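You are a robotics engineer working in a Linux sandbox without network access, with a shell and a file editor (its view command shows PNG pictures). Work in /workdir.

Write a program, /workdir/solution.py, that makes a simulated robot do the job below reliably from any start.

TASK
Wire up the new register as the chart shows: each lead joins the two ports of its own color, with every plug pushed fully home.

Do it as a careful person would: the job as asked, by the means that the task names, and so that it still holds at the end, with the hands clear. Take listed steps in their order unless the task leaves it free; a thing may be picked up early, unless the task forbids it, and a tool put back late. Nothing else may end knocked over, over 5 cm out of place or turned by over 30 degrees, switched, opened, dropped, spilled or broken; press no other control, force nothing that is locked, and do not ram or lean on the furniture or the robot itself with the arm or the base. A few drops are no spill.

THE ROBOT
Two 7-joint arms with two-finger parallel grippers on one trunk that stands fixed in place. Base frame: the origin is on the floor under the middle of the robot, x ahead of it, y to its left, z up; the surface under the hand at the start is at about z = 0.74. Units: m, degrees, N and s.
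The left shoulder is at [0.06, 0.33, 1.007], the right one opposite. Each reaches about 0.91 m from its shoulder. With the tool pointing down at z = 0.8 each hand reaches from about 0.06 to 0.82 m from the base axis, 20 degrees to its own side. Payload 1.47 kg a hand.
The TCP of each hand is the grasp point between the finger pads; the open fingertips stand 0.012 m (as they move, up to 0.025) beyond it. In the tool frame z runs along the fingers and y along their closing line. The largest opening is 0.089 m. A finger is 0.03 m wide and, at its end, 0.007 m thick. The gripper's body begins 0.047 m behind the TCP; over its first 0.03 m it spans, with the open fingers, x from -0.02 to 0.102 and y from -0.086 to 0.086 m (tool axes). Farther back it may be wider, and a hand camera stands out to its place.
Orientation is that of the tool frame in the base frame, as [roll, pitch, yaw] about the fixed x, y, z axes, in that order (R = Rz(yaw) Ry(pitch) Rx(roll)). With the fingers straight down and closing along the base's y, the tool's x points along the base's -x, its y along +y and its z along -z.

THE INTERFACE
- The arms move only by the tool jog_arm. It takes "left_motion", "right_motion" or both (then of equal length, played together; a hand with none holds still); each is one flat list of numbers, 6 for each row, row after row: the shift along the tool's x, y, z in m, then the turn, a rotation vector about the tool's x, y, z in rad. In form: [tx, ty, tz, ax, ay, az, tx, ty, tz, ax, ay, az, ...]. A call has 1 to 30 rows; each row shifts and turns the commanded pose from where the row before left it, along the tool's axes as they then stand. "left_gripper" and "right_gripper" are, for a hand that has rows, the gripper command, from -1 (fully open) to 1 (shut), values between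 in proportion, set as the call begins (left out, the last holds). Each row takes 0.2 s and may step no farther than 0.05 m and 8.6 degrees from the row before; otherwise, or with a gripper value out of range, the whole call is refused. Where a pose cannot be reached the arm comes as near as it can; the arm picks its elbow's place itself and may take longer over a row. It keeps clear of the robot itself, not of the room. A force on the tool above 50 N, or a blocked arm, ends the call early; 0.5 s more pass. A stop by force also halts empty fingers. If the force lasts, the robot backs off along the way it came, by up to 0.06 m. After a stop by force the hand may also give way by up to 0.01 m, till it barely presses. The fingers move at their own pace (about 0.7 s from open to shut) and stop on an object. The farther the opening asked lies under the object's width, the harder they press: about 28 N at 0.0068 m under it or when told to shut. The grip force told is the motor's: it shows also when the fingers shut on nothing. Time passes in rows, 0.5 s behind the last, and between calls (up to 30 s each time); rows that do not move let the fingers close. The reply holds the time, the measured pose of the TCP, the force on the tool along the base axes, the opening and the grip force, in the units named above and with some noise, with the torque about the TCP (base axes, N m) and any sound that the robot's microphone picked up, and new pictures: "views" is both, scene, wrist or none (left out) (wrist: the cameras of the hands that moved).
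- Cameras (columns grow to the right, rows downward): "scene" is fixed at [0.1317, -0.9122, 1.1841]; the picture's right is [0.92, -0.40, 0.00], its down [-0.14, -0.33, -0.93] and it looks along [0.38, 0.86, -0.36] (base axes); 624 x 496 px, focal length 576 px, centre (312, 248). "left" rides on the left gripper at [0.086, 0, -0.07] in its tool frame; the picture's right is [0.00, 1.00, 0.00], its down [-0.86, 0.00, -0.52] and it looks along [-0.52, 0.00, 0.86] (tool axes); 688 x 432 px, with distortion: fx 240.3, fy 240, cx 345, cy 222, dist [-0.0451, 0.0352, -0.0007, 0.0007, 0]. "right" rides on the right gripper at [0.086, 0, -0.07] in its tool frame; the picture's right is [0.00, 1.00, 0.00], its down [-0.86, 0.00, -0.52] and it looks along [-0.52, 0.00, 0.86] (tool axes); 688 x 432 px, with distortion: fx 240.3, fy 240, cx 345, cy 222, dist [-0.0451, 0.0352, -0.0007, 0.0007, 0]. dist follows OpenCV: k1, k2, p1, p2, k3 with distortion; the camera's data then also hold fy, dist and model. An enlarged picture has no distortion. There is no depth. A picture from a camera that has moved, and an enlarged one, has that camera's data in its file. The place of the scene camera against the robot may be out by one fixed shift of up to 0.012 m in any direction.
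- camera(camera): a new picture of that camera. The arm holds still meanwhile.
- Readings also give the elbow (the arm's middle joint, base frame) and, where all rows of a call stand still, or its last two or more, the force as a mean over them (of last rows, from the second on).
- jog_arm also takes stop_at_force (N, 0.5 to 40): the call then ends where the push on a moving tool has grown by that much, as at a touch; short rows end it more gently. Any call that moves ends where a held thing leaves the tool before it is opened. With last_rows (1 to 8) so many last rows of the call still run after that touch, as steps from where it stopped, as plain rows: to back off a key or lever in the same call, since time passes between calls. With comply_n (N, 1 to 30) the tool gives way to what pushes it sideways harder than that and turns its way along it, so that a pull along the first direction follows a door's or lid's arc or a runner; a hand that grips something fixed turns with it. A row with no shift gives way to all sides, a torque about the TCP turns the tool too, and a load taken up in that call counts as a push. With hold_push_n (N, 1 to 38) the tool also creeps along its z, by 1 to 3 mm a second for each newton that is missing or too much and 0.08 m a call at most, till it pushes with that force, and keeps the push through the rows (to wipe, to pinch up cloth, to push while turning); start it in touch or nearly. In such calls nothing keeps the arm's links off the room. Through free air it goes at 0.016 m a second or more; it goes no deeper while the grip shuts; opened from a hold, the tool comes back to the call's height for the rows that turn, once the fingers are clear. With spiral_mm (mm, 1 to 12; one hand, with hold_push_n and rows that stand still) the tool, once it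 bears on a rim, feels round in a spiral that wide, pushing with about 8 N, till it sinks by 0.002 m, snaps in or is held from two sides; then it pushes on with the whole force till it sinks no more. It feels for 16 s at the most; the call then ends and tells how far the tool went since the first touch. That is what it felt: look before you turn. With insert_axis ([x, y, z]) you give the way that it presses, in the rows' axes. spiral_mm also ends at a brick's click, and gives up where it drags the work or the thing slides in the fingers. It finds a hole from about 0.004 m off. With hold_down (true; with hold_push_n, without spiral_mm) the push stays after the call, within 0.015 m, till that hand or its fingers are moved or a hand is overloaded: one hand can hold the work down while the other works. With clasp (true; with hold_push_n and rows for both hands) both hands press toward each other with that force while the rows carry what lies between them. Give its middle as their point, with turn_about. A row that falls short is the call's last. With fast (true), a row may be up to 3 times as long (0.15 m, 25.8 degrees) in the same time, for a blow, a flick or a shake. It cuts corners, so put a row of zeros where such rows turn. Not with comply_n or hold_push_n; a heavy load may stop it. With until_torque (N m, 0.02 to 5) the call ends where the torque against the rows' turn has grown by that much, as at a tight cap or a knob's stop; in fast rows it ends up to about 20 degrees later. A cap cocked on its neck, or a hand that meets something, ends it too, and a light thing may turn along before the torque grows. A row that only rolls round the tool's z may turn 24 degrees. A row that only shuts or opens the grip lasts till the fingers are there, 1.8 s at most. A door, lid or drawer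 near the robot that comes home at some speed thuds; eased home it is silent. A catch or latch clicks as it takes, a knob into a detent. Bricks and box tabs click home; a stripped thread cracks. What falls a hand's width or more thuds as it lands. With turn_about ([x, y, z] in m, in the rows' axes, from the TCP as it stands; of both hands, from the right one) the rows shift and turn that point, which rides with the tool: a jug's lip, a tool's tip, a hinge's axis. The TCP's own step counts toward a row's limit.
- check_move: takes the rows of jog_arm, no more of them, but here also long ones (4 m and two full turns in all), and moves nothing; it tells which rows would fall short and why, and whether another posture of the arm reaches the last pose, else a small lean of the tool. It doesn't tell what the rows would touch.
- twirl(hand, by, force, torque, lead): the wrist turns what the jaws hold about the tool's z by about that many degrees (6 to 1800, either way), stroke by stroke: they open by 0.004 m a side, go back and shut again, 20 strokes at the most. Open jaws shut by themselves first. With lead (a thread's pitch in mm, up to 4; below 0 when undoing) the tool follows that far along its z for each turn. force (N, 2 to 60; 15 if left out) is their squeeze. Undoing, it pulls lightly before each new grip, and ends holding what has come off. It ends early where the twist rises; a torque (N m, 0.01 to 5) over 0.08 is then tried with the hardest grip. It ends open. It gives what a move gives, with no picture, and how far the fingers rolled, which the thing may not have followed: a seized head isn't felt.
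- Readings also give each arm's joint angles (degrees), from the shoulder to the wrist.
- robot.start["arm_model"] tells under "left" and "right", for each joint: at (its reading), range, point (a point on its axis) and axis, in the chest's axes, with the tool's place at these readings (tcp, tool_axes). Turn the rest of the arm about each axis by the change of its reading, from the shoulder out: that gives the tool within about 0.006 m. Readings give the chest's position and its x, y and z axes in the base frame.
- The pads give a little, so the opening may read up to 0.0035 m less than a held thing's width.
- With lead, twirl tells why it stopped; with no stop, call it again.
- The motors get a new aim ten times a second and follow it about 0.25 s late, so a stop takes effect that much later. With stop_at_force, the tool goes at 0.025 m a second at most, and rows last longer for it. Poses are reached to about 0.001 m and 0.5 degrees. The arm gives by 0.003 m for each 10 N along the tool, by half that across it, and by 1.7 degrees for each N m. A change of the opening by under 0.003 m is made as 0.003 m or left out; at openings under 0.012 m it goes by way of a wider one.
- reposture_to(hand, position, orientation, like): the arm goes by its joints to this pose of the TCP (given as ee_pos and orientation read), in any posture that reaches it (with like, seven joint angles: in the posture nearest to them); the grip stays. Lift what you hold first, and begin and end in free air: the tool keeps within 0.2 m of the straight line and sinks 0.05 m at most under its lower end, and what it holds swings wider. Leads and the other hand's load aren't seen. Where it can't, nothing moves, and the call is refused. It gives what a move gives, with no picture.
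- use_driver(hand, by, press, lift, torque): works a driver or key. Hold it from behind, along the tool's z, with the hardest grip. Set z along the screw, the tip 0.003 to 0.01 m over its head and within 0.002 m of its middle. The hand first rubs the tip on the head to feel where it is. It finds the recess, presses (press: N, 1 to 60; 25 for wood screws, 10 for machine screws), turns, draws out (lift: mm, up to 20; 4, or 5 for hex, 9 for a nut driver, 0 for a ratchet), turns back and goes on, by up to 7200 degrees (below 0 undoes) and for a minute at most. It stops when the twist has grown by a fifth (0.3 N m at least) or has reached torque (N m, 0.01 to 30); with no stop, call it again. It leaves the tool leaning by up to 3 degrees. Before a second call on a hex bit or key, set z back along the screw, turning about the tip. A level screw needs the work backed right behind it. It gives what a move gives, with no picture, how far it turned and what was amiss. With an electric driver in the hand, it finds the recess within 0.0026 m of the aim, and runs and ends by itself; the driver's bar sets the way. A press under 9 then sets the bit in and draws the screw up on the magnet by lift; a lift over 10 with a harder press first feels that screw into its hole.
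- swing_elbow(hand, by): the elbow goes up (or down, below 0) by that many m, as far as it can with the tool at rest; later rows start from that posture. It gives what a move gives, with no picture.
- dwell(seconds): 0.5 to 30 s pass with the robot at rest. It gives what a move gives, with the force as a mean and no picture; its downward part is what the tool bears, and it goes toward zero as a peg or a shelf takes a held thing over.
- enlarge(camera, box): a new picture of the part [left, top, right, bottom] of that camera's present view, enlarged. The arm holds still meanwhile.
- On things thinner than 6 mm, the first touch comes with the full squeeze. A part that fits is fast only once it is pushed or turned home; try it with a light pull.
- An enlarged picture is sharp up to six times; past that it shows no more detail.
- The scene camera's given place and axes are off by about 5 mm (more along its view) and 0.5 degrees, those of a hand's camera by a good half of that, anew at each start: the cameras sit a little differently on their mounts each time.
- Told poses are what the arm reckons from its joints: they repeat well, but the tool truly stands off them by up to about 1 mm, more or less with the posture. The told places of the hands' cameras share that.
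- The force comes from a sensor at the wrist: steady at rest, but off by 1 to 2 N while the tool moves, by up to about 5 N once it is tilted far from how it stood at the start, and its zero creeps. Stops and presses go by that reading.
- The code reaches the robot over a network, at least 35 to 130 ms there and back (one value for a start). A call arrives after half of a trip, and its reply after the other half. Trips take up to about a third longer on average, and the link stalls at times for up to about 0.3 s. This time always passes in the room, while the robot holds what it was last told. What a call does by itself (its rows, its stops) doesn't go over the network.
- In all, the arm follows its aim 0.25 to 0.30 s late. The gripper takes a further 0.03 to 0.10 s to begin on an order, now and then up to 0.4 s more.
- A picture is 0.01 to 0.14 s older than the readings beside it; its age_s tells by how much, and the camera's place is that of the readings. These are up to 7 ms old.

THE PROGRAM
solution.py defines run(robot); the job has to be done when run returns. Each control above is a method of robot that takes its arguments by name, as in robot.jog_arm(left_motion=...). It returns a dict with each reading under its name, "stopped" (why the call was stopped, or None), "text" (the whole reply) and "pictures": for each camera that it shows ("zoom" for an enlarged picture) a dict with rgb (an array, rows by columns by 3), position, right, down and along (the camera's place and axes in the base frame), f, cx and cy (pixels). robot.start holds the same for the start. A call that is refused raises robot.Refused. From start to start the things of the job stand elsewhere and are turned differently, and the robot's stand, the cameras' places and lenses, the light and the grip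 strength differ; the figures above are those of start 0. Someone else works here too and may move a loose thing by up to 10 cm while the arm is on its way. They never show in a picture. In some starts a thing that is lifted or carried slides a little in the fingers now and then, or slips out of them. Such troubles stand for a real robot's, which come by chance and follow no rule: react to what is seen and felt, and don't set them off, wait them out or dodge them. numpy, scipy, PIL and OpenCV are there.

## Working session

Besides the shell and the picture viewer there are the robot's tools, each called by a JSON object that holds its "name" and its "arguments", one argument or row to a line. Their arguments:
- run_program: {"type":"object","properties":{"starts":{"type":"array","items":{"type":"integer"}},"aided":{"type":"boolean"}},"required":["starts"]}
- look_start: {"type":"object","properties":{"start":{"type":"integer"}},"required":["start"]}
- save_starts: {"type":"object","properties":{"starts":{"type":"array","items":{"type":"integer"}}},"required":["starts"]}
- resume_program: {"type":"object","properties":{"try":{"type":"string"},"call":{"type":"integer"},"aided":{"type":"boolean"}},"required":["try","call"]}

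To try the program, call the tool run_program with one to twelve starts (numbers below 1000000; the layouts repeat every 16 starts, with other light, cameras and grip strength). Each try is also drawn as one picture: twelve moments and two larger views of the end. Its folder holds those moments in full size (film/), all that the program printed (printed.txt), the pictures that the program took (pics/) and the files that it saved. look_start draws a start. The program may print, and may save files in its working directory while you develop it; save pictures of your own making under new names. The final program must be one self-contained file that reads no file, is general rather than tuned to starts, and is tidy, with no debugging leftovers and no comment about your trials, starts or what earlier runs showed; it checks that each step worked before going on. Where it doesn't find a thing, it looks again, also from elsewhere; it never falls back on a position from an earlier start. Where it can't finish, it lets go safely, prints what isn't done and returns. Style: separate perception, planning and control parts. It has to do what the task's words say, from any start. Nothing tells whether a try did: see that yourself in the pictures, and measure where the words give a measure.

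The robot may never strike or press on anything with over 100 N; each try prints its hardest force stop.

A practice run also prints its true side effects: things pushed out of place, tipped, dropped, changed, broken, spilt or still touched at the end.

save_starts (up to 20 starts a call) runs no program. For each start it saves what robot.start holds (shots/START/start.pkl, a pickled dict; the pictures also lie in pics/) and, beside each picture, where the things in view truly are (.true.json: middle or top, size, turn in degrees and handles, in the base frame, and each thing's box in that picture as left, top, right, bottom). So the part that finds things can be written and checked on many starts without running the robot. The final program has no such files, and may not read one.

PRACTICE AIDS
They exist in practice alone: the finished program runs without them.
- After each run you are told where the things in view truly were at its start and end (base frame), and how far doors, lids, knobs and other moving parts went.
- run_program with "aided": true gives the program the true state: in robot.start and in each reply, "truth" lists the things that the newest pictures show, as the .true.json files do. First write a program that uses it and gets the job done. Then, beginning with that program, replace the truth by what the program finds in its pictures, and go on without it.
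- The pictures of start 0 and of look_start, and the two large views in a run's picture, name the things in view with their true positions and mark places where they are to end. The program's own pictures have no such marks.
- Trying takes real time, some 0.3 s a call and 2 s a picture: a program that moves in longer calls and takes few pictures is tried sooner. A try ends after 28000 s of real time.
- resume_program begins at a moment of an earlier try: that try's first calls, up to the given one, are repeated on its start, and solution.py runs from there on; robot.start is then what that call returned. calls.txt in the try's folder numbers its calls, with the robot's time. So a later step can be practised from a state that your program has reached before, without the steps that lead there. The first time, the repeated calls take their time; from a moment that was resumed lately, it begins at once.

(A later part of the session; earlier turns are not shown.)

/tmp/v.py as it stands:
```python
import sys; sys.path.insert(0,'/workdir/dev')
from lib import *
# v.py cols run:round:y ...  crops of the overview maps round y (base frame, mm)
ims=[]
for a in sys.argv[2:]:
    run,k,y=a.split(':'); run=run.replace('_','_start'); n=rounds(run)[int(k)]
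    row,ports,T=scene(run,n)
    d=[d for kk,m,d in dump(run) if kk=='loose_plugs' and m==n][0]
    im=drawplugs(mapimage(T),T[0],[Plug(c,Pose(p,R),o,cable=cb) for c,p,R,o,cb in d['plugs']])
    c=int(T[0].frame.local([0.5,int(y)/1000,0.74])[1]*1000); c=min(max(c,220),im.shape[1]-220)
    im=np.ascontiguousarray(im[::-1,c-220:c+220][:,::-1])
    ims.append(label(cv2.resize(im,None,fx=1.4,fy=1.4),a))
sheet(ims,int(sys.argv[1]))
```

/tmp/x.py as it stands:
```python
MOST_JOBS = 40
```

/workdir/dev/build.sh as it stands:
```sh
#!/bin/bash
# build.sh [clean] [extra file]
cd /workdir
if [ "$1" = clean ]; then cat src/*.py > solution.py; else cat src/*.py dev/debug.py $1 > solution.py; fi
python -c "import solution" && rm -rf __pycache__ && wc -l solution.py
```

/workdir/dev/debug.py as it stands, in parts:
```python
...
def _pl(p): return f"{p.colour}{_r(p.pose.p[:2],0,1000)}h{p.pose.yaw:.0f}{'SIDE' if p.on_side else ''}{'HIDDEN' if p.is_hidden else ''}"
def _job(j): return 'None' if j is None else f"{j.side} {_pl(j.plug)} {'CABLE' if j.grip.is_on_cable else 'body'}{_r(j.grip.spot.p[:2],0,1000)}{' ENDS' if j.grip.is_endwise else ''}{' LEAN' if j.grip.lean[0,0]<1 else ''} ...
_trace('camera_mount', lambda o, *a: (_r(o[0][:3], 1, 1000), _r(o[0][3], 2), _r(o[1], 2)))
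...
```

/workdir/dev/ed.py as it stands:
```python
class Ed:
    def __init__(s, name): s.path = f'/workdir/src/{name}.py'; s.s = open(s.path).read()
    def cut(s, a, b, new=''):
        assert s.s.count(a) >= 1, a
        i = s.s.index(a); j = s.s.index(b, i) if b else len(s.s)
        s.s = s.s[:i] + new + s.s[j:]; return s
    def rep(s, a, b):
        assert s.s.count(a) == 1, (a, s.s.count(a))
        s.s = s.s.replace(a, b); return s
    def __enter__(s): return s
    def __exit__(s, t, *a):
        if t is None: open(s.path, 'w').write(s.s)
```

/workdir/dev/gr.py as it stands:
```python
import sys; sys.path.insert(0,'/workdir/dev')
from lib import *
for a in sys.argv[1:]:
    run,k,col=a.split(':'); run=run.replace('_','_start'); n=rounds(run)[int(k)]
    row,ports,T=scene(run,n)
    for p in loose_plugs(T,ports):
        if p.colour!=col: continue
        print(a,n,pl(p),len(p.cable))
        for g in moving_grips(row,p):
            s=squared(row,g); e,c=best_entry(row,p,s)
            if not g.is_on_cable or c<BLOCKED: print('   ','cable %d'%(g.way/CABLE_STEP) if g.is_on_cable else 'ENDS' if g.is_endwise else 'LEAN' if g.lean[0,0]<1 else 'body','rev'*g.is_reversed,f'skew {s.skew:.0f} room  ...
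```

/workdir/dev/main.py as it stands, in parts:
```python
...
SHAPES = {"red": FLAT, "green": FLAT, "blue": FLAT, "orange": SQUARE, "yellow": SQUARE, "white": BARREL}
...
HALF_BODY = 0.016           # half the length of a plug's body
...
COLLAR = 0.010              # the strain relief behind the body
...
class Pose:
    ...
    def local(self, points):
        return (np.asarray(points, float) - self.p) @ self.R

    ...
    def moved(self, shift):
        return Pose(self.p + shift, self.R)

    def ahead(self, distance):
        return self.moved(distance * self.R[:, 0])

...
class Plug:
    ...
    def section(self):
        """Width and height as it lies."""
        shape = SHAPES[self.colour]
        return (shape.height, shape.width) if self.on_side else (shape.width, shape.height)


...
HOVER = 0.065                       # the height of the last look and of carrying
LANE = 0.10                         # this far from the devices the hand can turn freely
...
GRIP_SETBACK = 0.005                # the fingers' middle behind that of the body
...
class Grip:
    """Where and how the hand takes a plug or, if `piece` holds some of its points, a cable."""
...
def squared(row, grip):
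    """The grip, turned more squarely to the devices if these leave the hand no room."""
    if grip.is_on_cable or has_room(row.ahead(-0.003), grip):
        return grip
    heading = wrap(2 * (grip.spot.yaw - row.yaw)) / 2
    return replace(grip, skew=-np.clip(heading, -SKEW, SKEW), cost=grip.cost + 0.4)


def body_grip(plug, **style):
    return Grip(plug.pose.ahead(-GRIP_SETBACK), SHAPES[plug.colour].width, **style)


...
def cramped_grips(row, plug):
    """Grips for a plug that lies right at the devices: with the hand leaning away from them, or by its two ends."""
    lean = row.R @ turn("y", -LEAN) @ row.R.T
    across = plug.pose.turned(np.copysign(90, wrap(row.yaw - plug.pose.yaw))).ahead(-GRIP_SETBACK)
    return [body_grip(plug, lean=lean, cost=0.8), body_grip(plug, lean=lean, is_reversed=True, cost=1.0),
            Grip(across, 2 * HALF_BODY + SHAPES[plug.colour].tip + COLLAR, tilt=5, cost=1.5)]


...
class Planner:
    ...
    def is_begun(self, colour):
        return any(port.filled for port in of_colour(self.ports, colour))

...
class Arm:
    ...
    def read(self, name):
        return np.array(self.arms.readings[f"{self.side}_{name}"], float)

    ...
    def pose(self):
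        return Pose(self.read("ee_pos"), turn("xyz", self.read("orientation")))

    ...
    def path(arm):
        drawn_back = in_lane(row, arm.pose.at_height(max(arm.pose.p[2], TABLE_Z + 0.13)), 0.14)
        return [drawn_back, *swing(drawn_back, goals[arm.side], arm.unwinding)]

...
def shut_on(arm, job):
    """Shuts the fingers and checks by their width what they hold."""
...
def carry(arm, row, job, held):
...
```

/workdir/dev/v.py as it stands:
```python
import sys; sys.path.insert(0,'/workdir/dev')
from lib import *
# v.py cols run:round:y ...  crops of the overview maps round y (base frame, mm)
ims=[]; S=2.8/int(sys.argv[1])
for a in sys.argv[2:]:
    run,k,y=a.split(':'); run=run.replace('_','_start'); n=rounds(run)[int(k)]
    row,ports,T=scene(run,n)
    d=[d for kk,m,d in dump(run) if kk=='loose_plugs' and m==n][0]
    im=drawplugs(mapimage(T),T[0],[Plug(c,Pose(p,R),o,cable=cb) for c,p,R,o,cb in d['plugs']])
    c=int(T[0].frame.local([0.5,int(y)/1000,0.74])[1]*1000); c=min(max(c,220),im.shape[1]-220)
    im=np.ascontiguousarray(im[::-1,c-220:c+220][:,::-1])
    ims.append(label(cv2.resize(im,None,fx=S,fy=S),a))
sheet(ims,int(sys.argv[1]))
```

```bash
cd /workdir && python dev/rs.py 054 055 056 && for r in 054_start177 055_start205 056_start188; do echo $r; grep "choose_job\|do_job\|take_hold" runs/$r/log.txt | cut -c1-200; done
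```

```text
177 GmL!hold GmL!room GmE<-30> G
205 W<40> R Y - GmE!back [5]Gmc!hold - - Gmc!down Gmc!back - - - Gmc!back Gmc!gone [15]Gmc!gone Gmc!gone Gmc!gone
188 GmL<-20> G!side Gmrc!down Gmr G!side [5]GHar!hold
054_start177
choose_job: right green[533.0, -145.0]h99 body[534.0, -150.0] LEAN s0 t0 e0 c0.87 -> PlugMove [510.0, -115.0]h99 turns -81 -0 cost 0.02 (0.3s)
take_hold: SETBACK the fingers did not get a clean hold
do_job: SETBACK the fingers did not get a clean hold
choose_job: right green[539.0, -141.0]h91 body[539.0, -146.0] LEAN s0 t0 e0 c2.21 -> PlugMove [510.0, -111.0]h91 turns -88 -0 cost 0.03 (0.4s)
do_job: SETBACK there is no room for the fingers
choose_job: right green[539.0, -141.0]h92 body[534.0, -141.0] ENDS s0 t5 e-30 c2.51 -> PlugMove [485.0, -111.0]h92 turns 182 -0 cost 0.05 (0.4s)
take_hold: entry -30 w 0.0509 z 0.7687 [-5.0, 0.0, 21.7] [-175.0, 0.0, 90.0] (0.0s)
do_job: OK (0.8s)
choose_job: left green[485.0, -117.0]h91 body[485.0, -122.0] s0 t5 e0 c0.00 -> Insertion [584.0, -122.0]h-0 turns -89 -91 cost 0.38 (0.3s)
take_hold: entry 0 w 0.0179 z 0.7671 [-5.3, -0.0, 22.1] [180.0, -5.0, 180.0] (0.4s)
do_job: OK (2.0s)
055_start205
choose_job: right white[342.0, 119.0]h-99 body[343.0, 124.0] s0 t5 e50 c1.19 -> Insertion [533.0, 106.0]h-0 turns 81 99 cost 0.08 (0.9s)
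take_hold: entry 40 w 0.0128 z 0.7684 [-5.4, -0.0, 22.5] [180.0, -5.0, 180.0] (0.2s)
do_job: OK (1.3s)
choose_job: right red[309.0, 135.0]h-88 body[309.0, 140.0] s0 t5 e0 c0.00 -> Insertion [533.0, 22.0]h-0 turns 92 88 cost 0.09 (0.6s)
take_hold: entry 0 w 0.018 z 0.7663 [-4.4, -0.0, 21.3] [-180.0, -5.0, -180.0] (0.6s)
do_job: OK (2.1s)
choose_job: left yellow[277.0, -104.0]h99 body[278.0, -109.0] s0 t5 e0 c0.00 -> Insertion [533.0, -112.0]h-0 turns -81 -99 cost 0.09 (0.3s)
take_hold: entry 0 w 0.0168 z 0.7671 [-5.1, -0.0, 20.6] [180.0, -5.0, 180.0] (0.6s)
do_job: OK (1.9s)
choose_job: None (0.4s)
choose_job: right green[514.0, -118.0]h-67 body[510.0, -120.0] ENDS s-16 t5 e0 c7.94 -> PlugMove [434.0, -28.0]h-67 turns 187 0 cost 0.06 (0.2s)
take_hold: entry 0 w 0.0376 z 0.7703 [-5.0, -0.0, 21.7] [175.0, 0.0, -90.0] (0.0s)
do_job: SETBACK it was held back on the way
choose_job: left green[523.0, -119.0]h-61 CABLE[472.0, -23.0] s0 t0 e0 c4.10 -> PlugMove [459.0, -209.0]h-61 turns -83 0 cost 0.42 (0.3s)
take_hold: SETBACK the fingers did not get a clean hold
do_job: SETBACK the fingers did not get a clean hold
choose_job: None (0.3s)
choose_job: None (0.2s)
choose_job: left green[526.0, -121.0]h-68 CABLE[471.0, -14.0] s0 t0 e0 c5.83 -> PlugMove [459.0, -211.0]h-68 turns -80 0 cost 0.22 (0.3s)
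take_hold: SETBACK a finger came down on something
do_job: SETBACK a finger came down on something
choose_job: left green[525.0, -122.0]h-68 CABLE[473.0, -24.0] s0 t0 e0 c6.72 -> PlugMove [459.0, -212.0]h-68 turns -83 0 cost 0.42 (0.3s)
take_hold: entry 0 w 0.0056 z 0.766 [103.5, -39.7, 18.0] [180.0, 0.0, -14.7] (0.0s)
do_job: SETBACK it was held back on the way
choose_job: None (0.3s)
choose_job: None (0.3s)
choose_job: None (0.3s)
choose_job: left green[473.0, 53.0]h79HIDDEN CABLE[479.0, -37.0] s0 t0 e0 c1.15 -> PlugMove [409.0, 113.0]h79 turns -88 -0 cost 0.03 (0.3s)
take_hold: entry 0 w 0.0024 z 0.7659 [-90.3, 2.4, 21.5] [-180.0, 0.0, -167.1] (0.0s)
do_job: SETBACK it was held back on the way
choose_job: left green[521.0, -122.0]h-47 CABLE[416.0, -30.0] s0 t0 rev e0 c1.72 -> PlugMove [459.0, -212.0]h-47 turns 87 0 cost 0.23 (0.3s)
do_job: SETBACK it is no longer where it lay
choose_job: left green[521.0, -122.0]h-47 CABLE[416.0, -30.0] s0 t0 rev e0 c2.92 -> PlugMove [459.0, -212.0]h-47 turns 89 0 cost 0.23 (0.2s)
do_job: SETBACK it is no longer where it lay
choose_job: left green[521.0, -122.0]h-47 CABLE[426.0, 3.0] s0 t0 rev e0 c3.06 -> PlugMove [459.0, -212.0]h-47 turns 52 0 cost 0.42 (0.3s)
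do_job: SETBACK it is no longer where it lay
choose_job: left green[521.0, -122.0]h-47 CABLE[426.0, 3.0] s0 t0 rev e0 c4.86 -> PlugMove [459.0, -212.0]h-47 turns 51 0 cost 0.22 (0.3s)
do_job: SETBACK it is no longer where it lay
056_start188
choose_job: right green[478.0, -500.0]h-145 body[482.0, -497.0] LEAN s0 t0 e50 c1.75 -> PlugMove [408.0, -650.0]h-145 turns 36 -0 cost 0.01 (0.4s)
take_hold: entry -20 w 0.011 z 0.7712 [-5.7, -0.6, 24.7] [171.4, 9.8, 179.3] (0.0s)
do_job: OK (0.8s)
choose_job: right green[410.0, -647.0]h-146 body[414.0, -644.0] s0 t5 e0 c0.00 -> Insertion [532.0, -124.0]h0 turns 34 -214 cost 0.94 (0.2s)
take_hold: SETBACK the plug lies on its side
do_job: SETBACK the plug lies on its side
choose_job: right green[413.0, -640.0]h-146SIDE CABLE[457.0, -629.0] s0 t0 rev e0 c0.49 -> PlugMove [408.0, -610.0]h-146 turns -182 -0 cost 0.05 (0.4s)
take_hold: SETBACK a finger came down on something
do_job: SETBACK a finger came down on something
choose_job: right green[417.0, -627.0]h-131SIDE body[420.0, -624.0] s0 t0 e0 c0.00 -> PlugMove [458.0, -657.0]h-79 turns 49 52 cost 0.01 (0.5s)
take_hold: entry 0 w 0.0106 z 0.7652 [-5.0, 0.0, 16.5] [180.0, 0.0, 180.0] (0.0s)
do_job: OK (0.6s)
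choose_job: right green[451.0, -653.0]h-101 body[452.0, -649.0] s0 t5 e0 c0.07 -> Insertion [532.0, -124.0]h0 turns 79 101 cost 0.08 (0.6s)
take_hold: SETBACK the plug lies on its side
do_job: SETBACK the plug lies on its side
choose_job: right green[450.0, -646.0]h-102SIDE body[445.0, -667.0] s0 t0 rev e0 c0.42 -> Handover [438.0, -124.0]h0 turns -102 102 cost 0.14 (0.4s)
take_hold: entry 0 w 0.011 z 0.7655 [-21.0, 0.0, 16.5] [180.0, 0.0, -0.0] (0.0s)
do_job: SETBACK the fingers did not get a clean hold
```

```bash
cd /workdir && awk '/Handover/{f=1} f{print; n++} n>34{exit}' runs/056_start188/log.txt | sed 's/q\[[^]]*\]//g' | cut -c1-260
```

```text
choose_job: right green[450.0, -646.0]h-102SIDE body[445.0, -667.0] s0 t0 rev e0 c0.42 -> Handover [438.0, -124.0]h0 turns -102 102 cost 0.14 (0.4s)
   #81 t937.1 jog18 L [318.6, 500.3, 1007.5] [179.9, 0.2, 0.2] F[-0.2, -0.5, 0.1] w88.9  R [448.1, -665.7, 829.8] [-179.8, 0.2, -101.8] F[0.3, -0.9, 0.0] w25.5  {'right_gripper': np.float64(0.416)}  
   #82 enlarge {'camera': 'right', 'box': [253, 40, 450, 287]} [(433, 688, 3)]
look_at_grip: green[452.0, -639.0]h-102SIDE obs 0.00 moved [-7.8, 0.4, 0.0] [0.0, 0.0, 0.0] (0.5s)
   #83 t938.8 jog2 R [447.0, -658.8, 804.1] [-179.8, 0.1, -102.3] F[0.0, 0.3, -0.2] w25.5  {'right_gripper': np.float64(0.416)}  
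   #84 t940.9 jog1 R [446.8, -658.8, 766.0] [179.8, 0.0, -101.8] F[0.2, 0.2, -0.1] w25.5 {'stop_at_force': 4.0}  
   #85 t942.1 jog2 R [446.5, -658.6, 765.5] [179.8, 0.0, -101.8] F[-0.1, 0.0, 0.1] w11.0  {'right_gripper': 1.0}  
take_hold: entry 0 w 0.011 z 0.7655 [-21.0, 0.0, 16.5] [180.0, 0.0, -0.0] (0.0s)
   #86 t945.3 jog2 R [446.5, -658.7, 830.6] [179.8, 0.0, -101.8] F[-0.2, -0.1, -0.2] w11.0  {'stop_at_force': 6.0}  
   #87 t967.9 jog23 R [461.9, -136.1, 852.4] [-135.1, 0.2, -0.4] F[0.4, 0.4, -0.2] w11.0  {'stop_at_force': 6.0}  
   #88 t974.6 jog30 L [414.4, -63.0, 880.8] [-141.8, 10.1, -172.3] F[-0.2, -0.4, -0.1] w33.1  {'left_gripper': np.float64(0.258)}  
   #89 t975.5 jog1 L [413.3, -76.5, 886.6] [-134.5, 8.8, -171.2] F[-0.1, -0.5, 0.4] w33.1 {'left_gripper': np.float64(0.258)}  
   #90 t978.1 jog2 L [423.4, -111.7, 854.5] [-134.2, 9.2, -171.1] F[-0.1, -0.2, 0.3] w33.1  {'stop_at_force': 4.0}  
   #91 t979.3 jog2 L [422.9, -113.5, 856.5] [-133.9, 9.3, -171.2] F[-0.4, -2.8, 3.2] w19.8  {'left_gripper': 1.0}  
   #92 t980.5 jog2 R [461.7, -136.2, 852.4] [-135.1, 0.0, 0.0] F[0.4, 0.1, -0.2] w20.9  {'right_gripper': 0.528}  
   #93 t982.5 jog1 R [462.1, -161.2, 877.3] [-135.1, 0.0, 0.0] F[0.3, 0.1, -0.3] w20.9 {'stop_at_force': 12.0}  
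   #94 t986.6 jog17 R [318.6, -499.9, 1006.1] [-179.7, -0.1, -0.2] F[0.0, 0.2, 0.1] w20.9    
   #95 t987.6 jog2 L [423.3, -111.8, 854.5] [-134.2, 9.2, -171.1] F[-0.1, -0.2, 0.3] w19.8  {'left_gripper': 1.0}  
   #96 t988.7 jog1 L [410.2, -111.7, 853.9] [-134.2, 9.2, -171.2] F[0.0, -0.2, 0.3] w19.8 {'stop_at_force': 6.0}  
   #97 t992.2 jog2 L [410.5, -111.6, 781.3] [-134.2, 9.2, -171.1] F[0.0, -0.3, 0.5] w19.4  {'stop_at_force': 4.0}  
   #98 t993.5 jog2 L [410.5, -111.7, 781.2] [-134.2, 9.2, -171.1] F[0.2, -0.3, 0.5] w29.3  {'left_gripper': 0.339}  
   #99 t995.5 jog1 L [402.8, -87.6, 804.9] [-134.2, 9.2, -171.1] F[0.0, -0.2, 0.2] w29.3 {'stop_at_force': 12.0}  
   #100 t1004.9 jog6 L [402.9, -86.7, 1020.1] [-134.1, 9.2, -171.1] F[-0.2, -0.2, 0.0] w29.3  {'stop_at_force': 4.0}  
do_job: SETBACK the fingers did not get a clean hold
   #101 t1011.9 jog29 L [348.8, 172.0, 1008.5] [179.8, -16.2, 0.1] F[0.1, -0.3, 0.4] w88.9  R [349.1, -367.9, 1009.0] [180.0, -16.1, 0.1] F[-0.1, 0.1, 0.0] w88.9  {'left_gripper': -1.0, 'right_gripper': -1.0}  
   #102 t1015.5 rep0 L [349.4, 171.4, 1009.6] [-179.8, -16.0, 0.2] F[-0.1, -0.1, 0.1] w88.9  {'hand': 'left', 'position': [0.3492376405873049, 0.1719127396449738, 1.0090068686840559], 'orientation': [180.0, -15.999999999999984, 0.05353469092770852], 'like': [-
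   #103 t1017.4 rep0 R [349.9, -368.0, 1008.8] [-179.9, -16.0, 0.0] F[-0.3, 0.2, 0.0] w88.9  {'hand': 'right', 'position': [0.3497421930890827, -0.3680870246390239, 1.0090068686840559], 'orientation': [180.0, -15.999999999999984, 0.05353469092770852], 'like': 
   #104 camera {'camera': 'left'} [(432, 688, 3)]
   #105 camera {'camera': 'right'} [(432, 688, 3)]
look_over_table:  (0.8s)
   #106 check every row is in reach 0.4s
   #107 t1025.7 jog29 L [515.8, 323.2, 857.9] [-179.8, 5.0, 180.0] F[0.0, -0.6, -0.4] w22.4  R [319.4, -500.1, 1007.2] [179.8, -0.1, 0.3] F[0.1, 0.3, -0.2] w88.9  {'left_gripper': np.float64(0.483)}  
   #108 t1026.8 jog2 L [515.4, 324.8, 829.1] [-179.8, 5.0, 180.0] F[-0.2, 0.1, 0.5] w22.4  {'left_gripper': np.float64(0.483)}  
   #109 t1028.8 jog1 L [516.7, 324.1, 794.0] [179.8, 5.2, 179.9] F[0.1, 0.0, 0.2] w22.4 {'stop_at_force': 4.0}  
   #110 t1030.0 jog2 L [516.5, 324.6, 794.1] [179.8, 5.2, -179.9] F[-0.7, 1.4, 0.3] w13.3  {'left_gripper': 1.0}  
```

```bash
cd /workdir && python dev/rs.py 04 05 | grep -o "[A-Z]Ha[^ ]*" | sed 's/^.//; s/<[^>]*>//' | sort | uniq -c; python dev/v.py 2 055_205:14:-50 056_188:6:-200
```

```text
      4 Har
      3 Har!back
      3 Har!hold
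      1 Har!the
      1 Har2Traceback (most recent call last):
  File "/workdir/dev/v.py", line 6, in <module>
    run,k,y=a.split(':'); run=run.replace('_','_start'); n=rounds(run)[int(k)]
                                                           ~~~~~~~~~~~^^^^^^^^
IndexError: list index out of range
```

View /tmp/a.png

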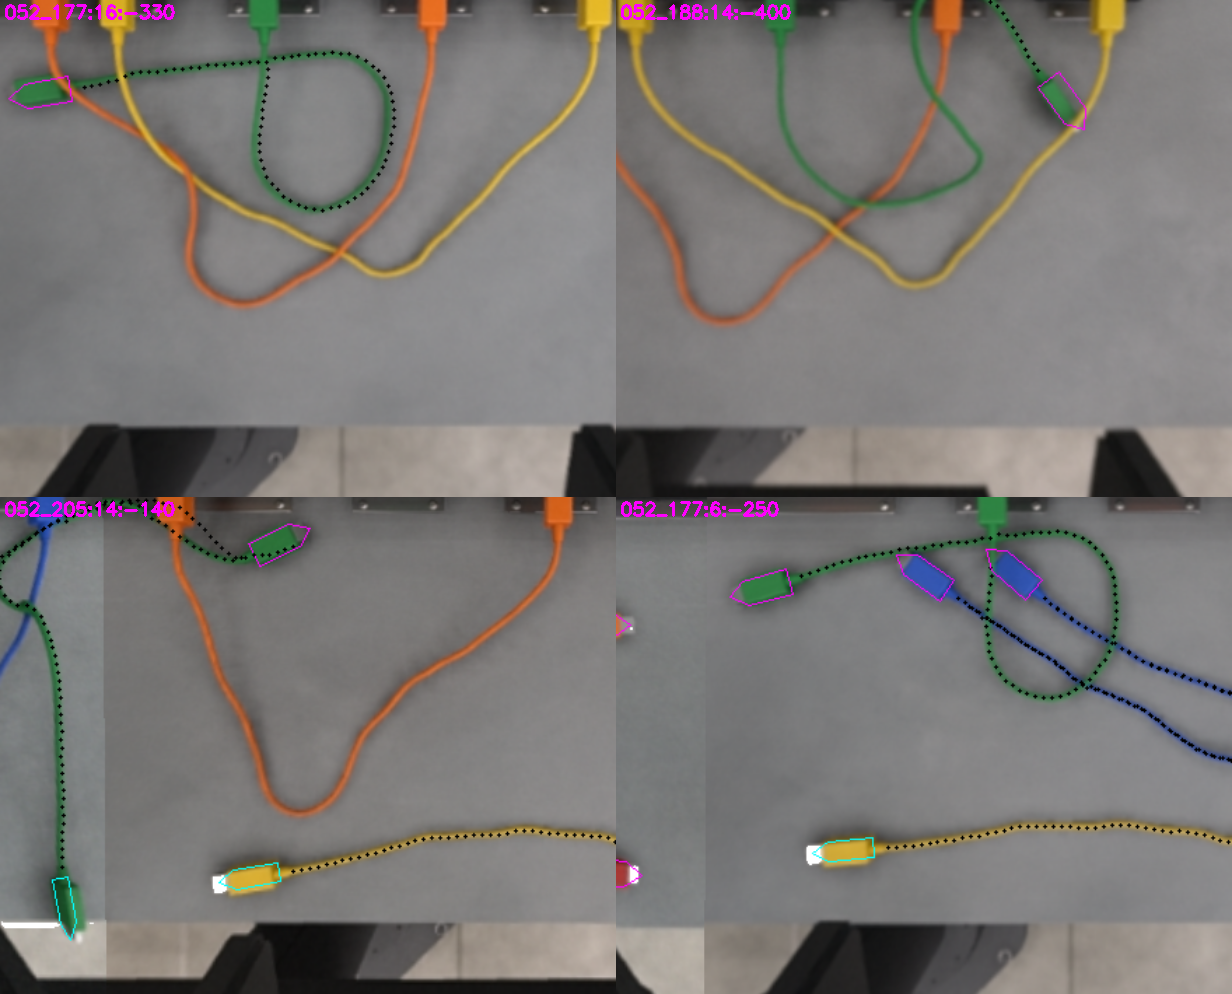

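```bash
cd /workdir && python dev/v.py 2 055_205:14:-50 055_205:4:-50; cat dev/hv.py; grep -n -A22 "^def piece_shift" src/30_plugs.py; grep -B3 "look_at_grip: SETBACK" runs/055_start205/log.txt | cut -c1-150 | head -8
```

```text
"""hover pictures of rounds: python dev/hv.py cols run_start:round ...  or  run!reason"""
import sys; sys.path.insert(0,'/workdir/dev')
from lib import *
def blocks(run): return open(f'/workdir/runs/{run}/log.txt').read().split('choose_job:')[1:]
items=[]
for a in sys.argv[2:]:
    if '!' in a:
        r,why=a.split('!')
        for d in sorted(glob.glob(f'/workdir/runs/{r.replace("_","_start")}*')):
            run=os.path.basename(d)
            items+=[(run,i) for i,b in enumerate(blocks(run)) if re.search('do_job: SETBACK.*('+why+')',b)]
    else:
        r,*ii=a.split(':'); items+=[(r.replace('_','_start'),int(i)) for i in ii]
ims=[]
for run,i in items:
    b=blocks(run)[i].split('do_job')[0]
    ns=re.findall(r'#(\d+) enlarge.*\nlook_at_grip',b)
    if not ns: continue
    p=pic(run,int(ns[-1])); im=p['rgb']; im=np.clip(im*(135/np.median(im)),0,255).astype('u1')
    h,w=im.shape[:2]; im=np.ascontiguousarray(im[:,(w-h)//2:(w+h)//2]); im=cv2.resize(im,(380,380),interpolation=cv2.INTER_AREA)
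    wd=re.findall(r" w([\d.]+) .*gripper': 1.0",b); why=re.findall('SETBACK (.*)',blocks(run)[i])
    label(im,f"{run[9:]}:{i} w{wd[:1]} {why[0][-14:] if why else 'ok'}"); ims.append(im)
    print(run,i,b.split('\n')[0][:120])
sheet(ims,int(sys.argv[1]))
292:def piece_shift(table, colour, piece):
293-    """The least shift, if possible across it, that puts these points of a cable onto it in this map; or None."""
294-    shifts = grid(*[np.arange(-0.03, 0.0301, 0.001)] * 2).reshape(-1, 3)
295-    matches = table.at(cv2.GaussianBlur(table.masks[colour], (0, 0), 1.5), shifts[:, None] + piece).mean(1)
296-    best = np.argmax(matches - 6 * np.linalg.norm(shifts, axis=1) - 15 * np.abs(shifts @ unit(piece[-1] - piece[0])))
297-    return shifts[best] if matches[best] > 0.4 else None
298-
299-
300-def hidden_plugs(tables, colour, known):
301-    """Plugs at those ends of the longest piece of a lead's cable that lie at none of the known points."""
302-    traces = [(np.zeros((0, 3)), None)]
303-    for table in tables:
304-        cells = np.argwhere(ndimage.binary_erosion(table.masks[colour] * table.loose > 0.6))
305-        for cell in cells[::len(cells) // 5 + 1]:
306-            seed = cable_through(table, colour, table.place_of(cell))
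307-            if seed:
308-                halves = trace_cable(table, colour, seed), trace_cable(table, colour, seed.turned(180))
309-                traces.append((np.vstack([halves[0][::-1], halves[1][1:]]), table))
310-    cable, table = max(traces, key=lambda trace: len(trace[0]))
311-    ends = [Plug(colour, cable_pose(way, 4).ahead(0.026), False, table, way[4:], True)
312-            for way in (cable, cable[::-1]) if len(cable) > 15]
313-    gaps = [min((np.linalg.norm((end.pose.p - point)[:2]) for point in known), default=1) for end in ends]
314-    return [ends[k] for k in np.argsort(gaps)[::-1] if gaps[k] > 0.04]
choose_job: left green[521.0, -122.0]h-47 CABLE[416.0, -30.0] s0 t0 rev e0 c1.72 -> PlugMove [459.0, -212.0]h-47 turns 87 0 cost 0.23 (0.3s)
   #269 t1291.3 jog16 L [417.5, -30.1, 827.4] [-179.8, -0.1, 87.1] F[-0.6, 0.0, 0.7] w17.6 q[-73.0, -42.0, 110.0, 115.0, 48.0, 58.0, 100.0] R [320.8, 
   #270 enlarge {'camera': 'left', 'box': [252, 45, 440, 285]} [(433, 688, 3)]
look_at_grip: SETBACK it is no longer where it lay
--
choose_job: left green[521.0, -122.0]h-47 CABLE[416.0, -30.0] s0 t0 rev e0 c2.92 -> PlugMove [459.0, -212.0]h-47 turns 89 0 cost 0.23 (0.2s)
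   #278 t1301.3 jog16 L [417.2, -29.7, 827.7] [179.8, -0.1, 89.1] F[0.2, 0.0, 0.2] w18.0 q[-3.0, 28.0, 52.0, 118.0, -30.0, 48.0, 155.0] R [318.5, -500
   #279 enlarge {'camera': 'left', 'box': [250, 46, 438, 285]} [(433, 688, 3)]
```

View /tmp/a.png

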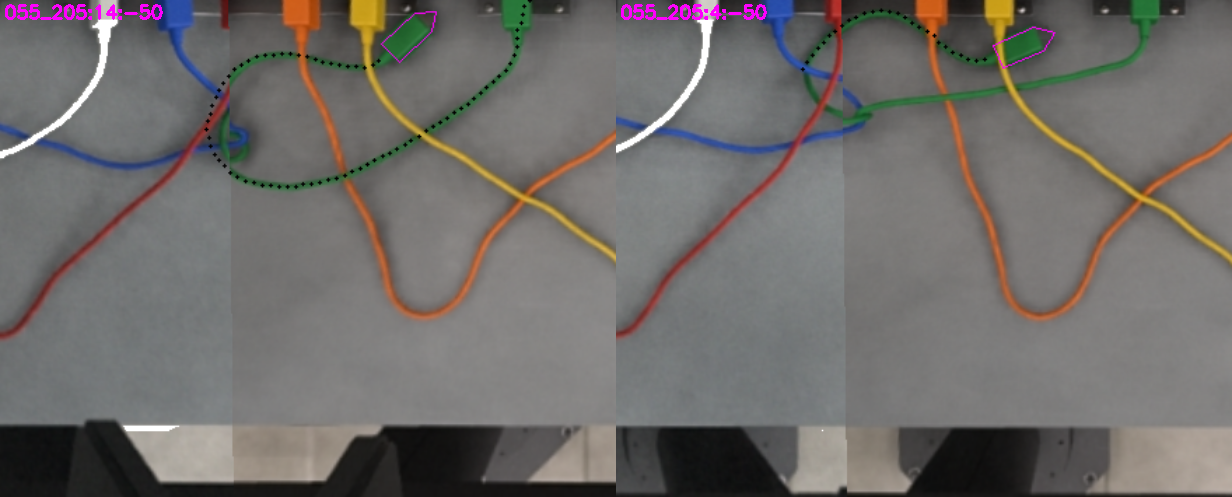

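```bash
cd /workdir && cat > /tmp/e.py <<'EOF'
import sys; sys.path.insert(0,'/workdir/dev')
from ed import Ed
with Ed('40_plan') as e:
    e.rep("self.is_endwise == other.is_endwise", "self.is_square == other.is_square")
    e.rep("""    @property
    def is_endwise(self):
        return self.width > 2 * HALF_BODY

""", "")
    e.rep("    lean: np.ndarray = field(default_factory=lambda: np.eye(3))  # a further turn, away from the devices\n", "")
    e.rep("    rise: float = 0.0005 ", "    is_square: bool = False     # the fingers shut along the devices' fronts, however the plug lies\n    rise: float = 0.0005 ")
    e.rep("R = self.lean @ self.spot.R", "R = self.spot.R")
    e.cut("def cramped_grips", "def moving_grips", '''def cramped_grips(row, plug):
    """Further grips for a plug that lies near the devices."""
    depth, heading = -row.local(plug.pose.p)[0], plug.pose.R[:, 0] @ row.R
    spot = Pose(plug.pose.p, row.R).ahead(-max(GRIP_SETBACK, 0.034 - depth))
    span = np.dot(np.abs(heading[:2]), (plug.section[0], 2 * HALF_BODY + SHAPES[plug.colour].tip + COLLAR))
    leaning = [body_grip(plug, tilt=13, is_reversed=is_reversed, cost=0.6) for is_reversed in (False, True)]
    return [*leaning, Grip(spot, span, tilt=5, is_square=True, cost=1.0)] if depth < LANE else []


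''')
    e.rep("""        grips += [grip, replace(grip, is_reversed=True, cost=grip.cost + 0.2)]
        grips += cramped_grips(row, plug) if row.local(plug.pose.p)[0] > -LANE else []
""", """        grips += [grip, replace(grip, is_reversed=True, cost=grip.cost + 0.2), *cramped_grips(row, plug)]
""")
    e.rep("LEAN = 13\n", "")
    e.rep("""        if not self.grip.is_on_cable:
            return [start.moved(HOVER * Z)]""", """        if not (self.grip.is_on_cable or self.grip.is_square):
            return [start.moved(HOVER * Z)]""")
    e.rep("def squared(", "def skewed(").rep("squared(row, grip))", "skewed(row, grip))")
    e.rep("""        return cost + (20 + 8 * depth if self.is_begun(plug.colour) else -3 * depth)""",
          """        return cost + (20 + 8 * depth - 3 * (depth < 0.06) if self.is_begun(plug.colour) else -3 * depth)""")
    e.rep("""The second plugs follow, from the
        back to the front.""", """The second plugs follow, from the
        back to the front, before those at the back are boxed in.""")
with Ed('50_control') as e:
    e.rep("grip.is_endwise", "grip.is_square")
    e.rep("""            shut_on(arm, job)
            carry(arm, row, job, held)
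""", """            carry(arm, row, job, held)
            shut_on(arm, job)
""")
EOF
python /tmp/e.py; sed -i "s/{' ENDS' if j.grip.is_endwise else ''}{' LEAN' if j.grip.lean\[0,0\]<1 else ''}/{' ENDS' if j.grip.is_square else ''}/" dev/debug.py; sed -i "s/g.is_endwise else 'LEAN' if g.lean\[0,0\]<1/g.is_square else 'LEAN' if g.tilt>10/; s/squared(/skewed(/" dev/gr.py; dev/build.sh /tmp/x.py; python dev/gr.py 052_205:15:green 052_205:22:green 055_205:14:green 052_188:14:green 052_177:16:green | grep -v cable
```

```text
2277 solution.py
052_205:15:green 444 green[514, -117]h-67 79
    body  skew 16 room False entry 0.00 cost 0.4+7.0
    body rev skew 16 room False entry 0.00 cost 0.6+7.0
    LEAN  skew 16 room False entry 0.00 cost 1.0+7.0
    LEAN rev skew 16 room False entry 0.00 cost 1.0+7.0
    ENDS  skew 0 room True entry 0.00 cost 1.0+0.8
052_205:22:green 606 green[517, -120]h-74 79
    body  skew 16 room False entry 0.00 cost 0.4+7.0
    body rev skew 16 room False entry 0.00 cost 0.6+7.0
    LEAN  skew 16 room False entry 0.00 cost 1.0+7.0
    LEAN rev skew 16 room False entry 0.00 cost 1.0+7.0
    ENDS  skew -0 room True entry 0.02 cost 1.4+7.0
055_205:14:green 264 green[521, -122]h-47 79
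    body  skew 16 room False entry 0.00 cost 0.4+7.0
    body rev skew 16 room False entry 0.00 cost 0.6+7.0
    LEAN  skew 16 room False entry 0.00 cost 1.0+7.0
    LEAN rev skew 16 room False entry 0.00 cost 1.0+7.0
    ENDS  skew -0 room False entry 0.00 cost 1.4+7.0
052_188:14:green 430 green[478, -500]h-145 11
    body  skew -16 room False entry 0.00 cost 0.4+7.0
    body rev skew -16 room True entry 0.00 cost 0.6+4.6
    LEAN  skew -16 room False entry 0.00 cost 1.0+7.0
    LEAN rev skew 0 room True entry 0.05 cost 0.6+0.6
    ENDS  skew 0 room True entry -0.06 cost 1.0+4.1
052_177:16:green 466 green[533, -145]h99 79
    body  skew 16 room False entry 0.00 cost 0.4+7.0
    body rev skew 16 room False entry 0.00 cost 0.6+7.0
    LEAN  skew 16 room False entry 0.00 cost 1.0+7.0
    LEAN rev skew 16 room False entry 0.00 cost 1.0+7.0
    ENDS  skew 0 room True entry -0.04 cost 1.0+1.1
```

```bash
cd /workdir && sed -i 's/Grip(spot, span, tilt=5, is_square=True, cost=1.0)/Grip(spot, span, tilt=8, is_square=True, rise=-0.001, cost=1.0)/' src/40_plan.py && dev/build.sh /tmp/x.py; python dev/gr.py 052_205:15:green 055_205:14:green 052_177:16:green | grep ENDS; python dev/res.py 052_177:464:6 052_188:428:8 052_205:442:12 052_171:511:6
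```

```text
2277 solution.py
    ENDS  skew 0 room True entry 0.00 cost 1.0+0.8
    ENDS  skew 0 room True entry 0.02 cost 1.0+7.0
    ENDS  skew 0 room True entry -0.04 cost 1.0+1.1
2293 solution.py
```

{"name": "resume_program", "arguments": {
  "try": "052_start205",
  "call": 442,
  "aided": true
}}

```text
start 205: the program ran to its end; ended at 1474 s after 358 calls; force stops 0; side effects: none; picture: runs/057_start205/film.png
truly, at the start (base frame, m): white lead middle [0.395, 0.21, 0.743]; white plug middle [0.351, 0.047, 0.746], turned 171.0 degrees; white plug middle [0.398, 0.094, 0.746], turned 171.0 degrees; blue lead middle [0.41, -0.247, 0.744]; blue plug middle [0.477, -0.094, 0.746], turned -31.0 degrees; blue plug middle [0.489, -0.159, 0.746], turned -30.0 degrees; red lead middle [0.327, 0.306, 0.743]; red plug middle [0.31, 0.138, 0.745], turned 180.0 degrees; red plug middle [0.349, 0.192, 0.745], turned 180.0 degrees; green lead middle [0.426, -0.174, 0.743]; green plug middle [0.351, -0.024, 0.745], turned 21.0 degrees; green plug middle [0.407, -0.059, 0.745], turned 22.0 degrees; orange lead middle [0.437, 0.188, 0.743]; orange plug middle [0.429, 0.02, 0.747], turned -156.0 degrees; orange plug middle [0.443, 0.085, 0.747], turned -156.0 degrees; yellow lead middle [0.262, -0.241, 0.743]
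truly, at the end (base frame, m): white lead middle [0.372, 0.342, 0.748]; white plug middle [0.341, 0.119, 0.746], turned 173.0 degrees; white plug middle [0.534, 0.425, 0.776], turned -90.0 degrees; blue lead middle [0.483, 0.128, 0.772]; blue plug middle [0.533, 0.334, 0.776], turned -88.0 degrees; blue plug middle [0.533, 0.066, 0.775], turned -90.0 degrees; red lead middle [0.385, 0.284, 0.748]; red plug middle [0.312, 0.137, 0.745], turned -170.0 degrees; red plug middle [0.533, 0.218, 0.775], turned -90.0 degrees; green lead middle [0.444, -0.071, 0.764]; green plug middle [0.359, -0.15, 0.749], turned -143.0 degrees; green plug middle [0.533, -0.205, 0.776], turned -91.0 degrees; orange lead middle [0.413, -0.169, 0.759]; orange plug middle [0.535, -0.315, 0.776], turned -90.0 degrees; orange plug middle [0.535, -0.066, 0.776], turned -90.0 degrees; yellow lead middle [0.42, -0.272, 0.756]
green lead: it was held back on the way; looking again.
green lead: the fingers did not get a clean hold; looking again.
green lead: the fingers did not get a clean hold; looking again.
green lead: the fingers did not get a clean hold; looking again.
green lead: it is no longer where it lay; looking again.
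green lead: it is no longer where it lay; looking again.
green lead: the fingers did not get a clean hold; looking again.
green lead: there is no room for the fingers; looking again.
open ports ['white', 'green', 'red']
clock 1473.8 calls 358
```

```bash
cd /workdir && python dev/rs.py 057; grep "choose_job\|do_job\|take_hold: e" runs/057_start205/log.txt | cut -c1-170; python dev/v.py 2 057_205:1:-50 057_205:3:-50 057_205:7:-50 057_205:11:-50
```

```text
205 GmE!back Gmc G!hold G!hold Gmc [5]G!hold Gmc!gone Gmc!gone G!hold Gmc!room [10]G Y
choose_job: right green[514.0, -117.0]h-67 body[509.0, -117.0] ENDS s0 t8 e0 c1.90 -> PlugMove [459.0, -117.0]h-67 turns 180 0 cost 0.05 (1.0s)
take_hold: entry 0 w 0.0372 z 0.7706 [-5.0, 0.0, 21.2] [172.6, -3.1, -112.8] (0.0s)
do_job: SETBACK it was held back on the way
choose_job: left green[477.0, -160.0]h1 CABLE[421.0, -140.0] s0 t0 rev e0 c0.44 -> PlugMove [434.0, -160.0]h1 turns -45 -0 cost 0.01 (1.3s)
take_hold: entry 0 w 0.0028 z 0.7653 [53.2, -25.2, 18.0] [180.0, 0.0, -45.9] (0.0s)
do_job: OK (0.5s)
choose_job: right green[432.0, -161.0]h-6 body[427.0, -161.0] s0 t5 e0 c0.00 -> Insertion [533.0, -207.0]h-0 turns 174 6 cost 0.17 (1.3s)
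do_job: SETBACK the fingers did not get a clean hold
choose_job: right green[432.0, -163.0]h-8 body[427.0, -162.0] s0 t5 e0 c1.20 -> Insertion [533.0, -207.0]h-0 turns 172 8 cost 0.17 (1.1s)
do_job: SETBACK the fingers did not get a clean hold
choose_job: right green[432.0, -163.0]h-8 CABLE[382.0, -134.0] s0 t0 rev e0 c0.44 -> PlugMove [359.0, -253.0]h-8 turns -58 0 cost 0.02 (1.3s)
take_hold: entry 0 w 0.0028 z 0.7652 [51.4, -27.3, 18.0] [180.0, 0.0, -50.3] (0.0s)
do_job: OK (0.5s)
choose_job: right green[344.0, -173.0]h-15 body[339.0, -172.0] s0 t5 e0 c0.66 -> Insertion [533.0, -207.0]h-0 turns 165 15 cost 0.16 (1.3s)
do_job: SETBACK the fingers did not get a clean hold
choose_job: left green[344.0, -173.0]h-16 CABLE[308.0, -71.0] s0 t0 e0 c0.92 -> PlugMove [334.0, -53.0]h-16 turns 52 0 cost 0.02 (1.6s)
do_job: SETBACK it is no longer where it lay
choose_job: left green[344.0, -174.0]h-17 CABLE[325.0, -55.0] s0 t0 e0 c1.08 -> PlugMove [334.0, -54.0]h-17 turns 40 0 cost 0.01 (1.5s)
do_job: SETBACK it is no longer where it lay
choose_job: left green[343.0, -174.0]h-16 body[338.0, -172.0] s0 t5 e0 c1.82 -> Insertion [533.0, -207.0]h-0 turns -196 16 cost 0.69 (1.2s)
do_job: SETBACK the fingers did not get a clean hold
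choose_job: left green[345.0, -172.0]h-16 CABLE[350.0, -33.0] s0 t0 e0 c1.28 -> PlugMove [334.0, -52.0]h-16 turns 37 0 cost 0.01 (1.3s)
do_job: SETBACK there is no room for the fingers
choose_job: right green[482.0, -101.0]h-44 body[479.0, -97.0] s0 t5 e0 c0.00 -> Insertion [533.0, -207.0]h-0 turns 136 44 cost 0.14 (1.3s)
take_hold: entry 0 w 0.018 z 0.7704 [-4.8, -0.0, 25.4] [-180.0, -5.0, -180.0] (0.4s)
do_job: OK (1.6s)
choose_job: left yellow[275.0, -111.0]h103 body[276.0, -115.0] s0 t5 e0 c0.00 -> Insertion [533.0, -112.0]h-0 turns -77 -103 cost 0.09 (0.9s)
take_hold: entry 0 w 0.0172 z 0.7671 [-5.7, 0.0, 20.7] [-180.0, -5.0, -180.0] (0.5s)
do_job: OK (2.0s)
```

View /tmp/a.png

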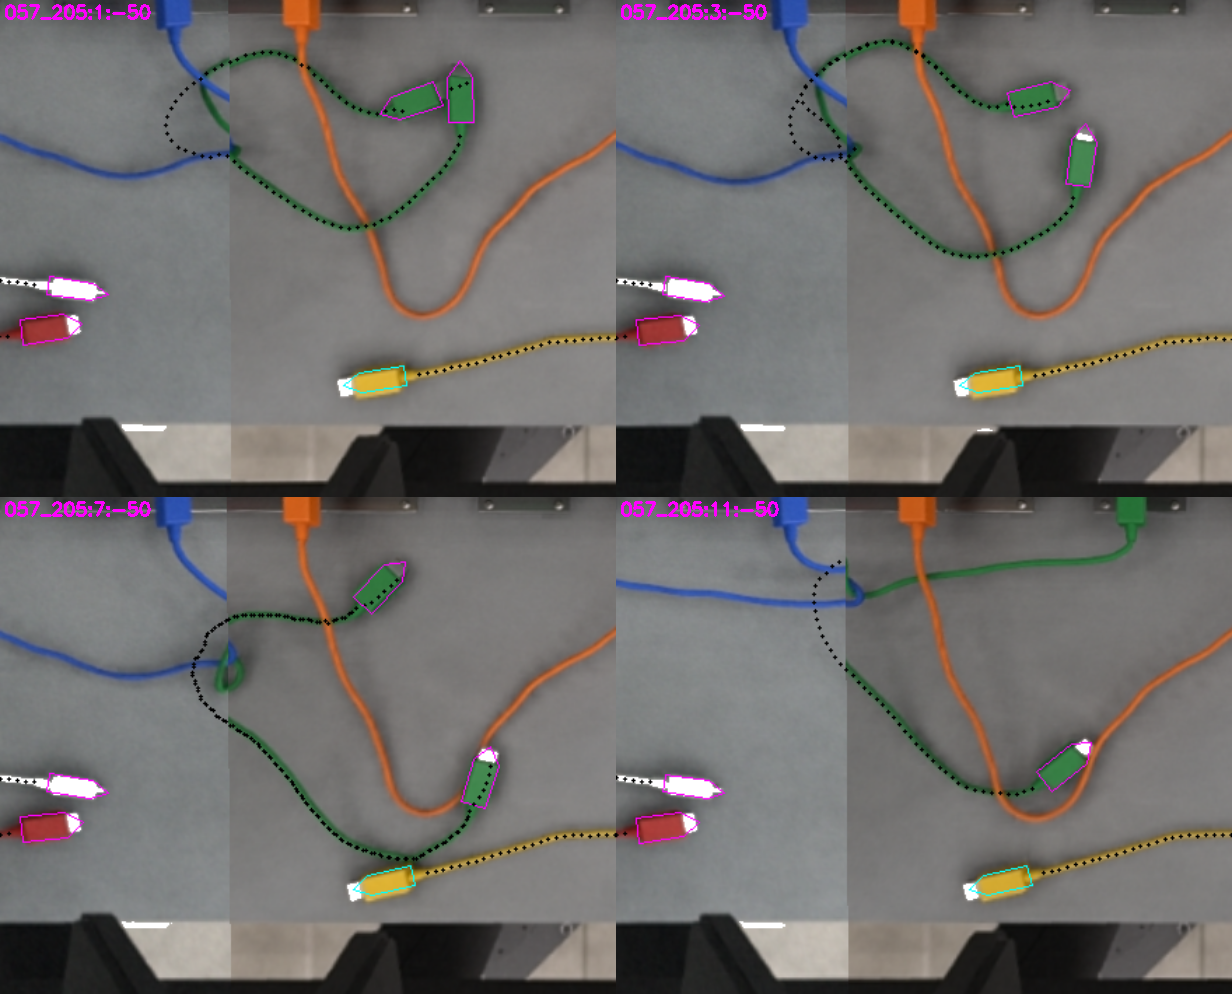

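```bash
cd /workdir && cat > /tmp/h.py <<'EOF'
import glob,re
for r in sorted(glob.glob('runs/0[345]*')):
    try: B=open(r+'/log.txt').read().split('choose_job:')[1:]
    except: continue
    for i,b in enumerate(B):
        if 'clean hold' in b.split('do_job')[0]+b.split('do_job')[-1][:60] and 'CABLE' not in b.split('\n')[0]:
            h=b.split('\n')[0].split()
            w=re.findall(r"\[[-\d.]+, [-\d.]+, ([\d.]+)\] \[[^\]]*\] F\[[^\]]*\] w([\d.]+) .*gripper': 1.0",b.split('do_job')[0])
            print(r[5:],i,h[1],w[:3])
EOF
python /tmp/h.py | tail -50; grep -n -A40 "^def measure_held_plug" src/30_plugs.py; python dev/hv.py 4 057_205:2:3:5:8
```

```text
030_start48 7 orange[501.0, [('770.5', '21.5')]
030_start48 13 yellow[286.0, [('766.5', '3.2')]
030_start49 15 blue[401.0, [('771.5', '18.9')]
030_start51 11 orange[572.0, [('771.4', '8.0')]
030_start55 7 orange[496.0, [('770.7', '21.6')]
030_start60 11 orange[449.0, [('770.9', '21.6')]
032_start65 3 green[533.0, [('774.5', '0.0')]
032_start65 5 blue[541.0, [('776.4', '0.0')]
032_start68 2 red[343.0, [('767.1', '18.8')]
032_start69 7 orange[483.0, [('771.5', '20.3')]
032_start71 8 orange[483.0, [('770.5', '21.6')]
032_start72 9 orange[485.0, [('770.5', '22.0')]
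032_start75 7 blue[436.0, [('771.0', '20.9')]
032_start75 9 blue[382.0, [('766.8', '19.4')]
032_start77 4 blue[491.0, [('771.1', '19.2')]
032_start77 5 blue[492.0, [('770.8', '19.2')]
032_start77 7 blue[497.0, [('775.3', '0.0')]
032_start77 9 orange[500.0, [('773.4', '18.0')]
034_start123 6 blue[465.0, [('770.5', '19.2')]
034_start123 7 blue[465.0, [('770.7', '19.2')]
034_start123 9 blue[457.0, [('771.0', '18.9')]
034_start124 8 orange[463.0, [('771.1', '3.2')]
037_start125 5 blue[380.0, [('771.5', '4.3')]
037_start125 8 red[358.0, [('770.3', '8.1')]
037_start125 9 green[306.0, [('766.8', '12.1')]
037_start125 11 red[361.0, [('766.4', '20.8')]
045_start124 1 green[419.0, [('765.8', '11.2'), ('853.0', '18.8')]
047_start132 1 white[430.0, [('771.0', '6.7')]
047_start139 6 blue[466.0, [('771.1', '18.9')]
047_start140 10 orange[401.0, [('769.4', '11.5')]
047_start148 35 white[490.0, [('769.9', '0.0')]
048_start162 9 white[462.0, [('771.2', '0.0')]
052_start164 12 blue[503.0, [('767.5', '18.8')]
052_start172 10 green[417.0, [('766.7', '18.8')]
052_start180 2 red[342.0, [('767.1', '19.2')]
052_start180 28 blue[474.0, [('766.6', '20.8')]
052_start180 30 green[404.0, [('770.2', '0.0')]
052_start180 32 blue[475.0, [('768.9', '0.0')]
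052_start187 6 blue[466.0, [('770.6', '18.9')]
052_start187 7 blue[467.0, [('770.2', '18.9')]
052_start205 6 blue[415.0, [('770.8', '0.0')]
054_start177 0 green[533.0, [('774.9', '0.0')]
056_start188 5 green[450.0, [('765.5', '11.0'), ('856.5', '19.8'), ('854.5', '19.8')]
057_start205 2 green[432.0, [('766.6', '20.8')]
057_start205 3 green[432.0, [('766.7', '20.8')]
057_start205 5 green[344.0, [('770.2', '20.0')]
057_start205 8 green[343.0, [('771.5', '19.6')]
368:def measure_held_plug(view, colour, expected):
369-    """The pose of the plug between the fingers, or None."""
370-    shape = SHAPES[colour]
371-    along, pitch = slide_and_pitch(view, colour, expected)
372-
373-    def place(values):
374-        return expected @ displaced(shape, *values + (along, 0, pitch, 0))
375-
376-    outline = body_outline(view, place(np.zeros(4)), (shape.width, shape.height))
377-    spread = (0.002, 0.0005, 3 if pitch else 0.3, 0.05)
378-    values, found = fit_outline(view, colour_shade(view, colour), outline, place, spread, (4, 3, 2))
379-    return place(values * (1, 1, 1, 0)) if found.mean() > 0.4 else None
057_start205 2  right green[432.0, -161.0]h-6 body[427.0, -161.0] s0 t5 e0 c0.00 -> Insertion [533.0, -207.0]h-0 turns 174 6 cost 0.17 
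057_start205 3  right green[432.0, -163.0]h-8 body[427.0, -162.0] s0 t5 e0 c1.20 -> Insertion [533.0, -207.0]h-0 turns 172 8 cost 0.17 
057_start205 5  right green[344.0, -173.0]h-15 body[339.0, -172.0] s0 t5 e0 c0.66 -> Insertion [533.0, -207.0]h-0 turns 165 15 cost 0.1
057_start205 8  left green[343.0, -174.0]h-16 body[338.0, -172.0] s0 t5 e0 c1.82 -> Insertion [533.0, -207.0]h-0 turns -196 16 cost 0.6
```

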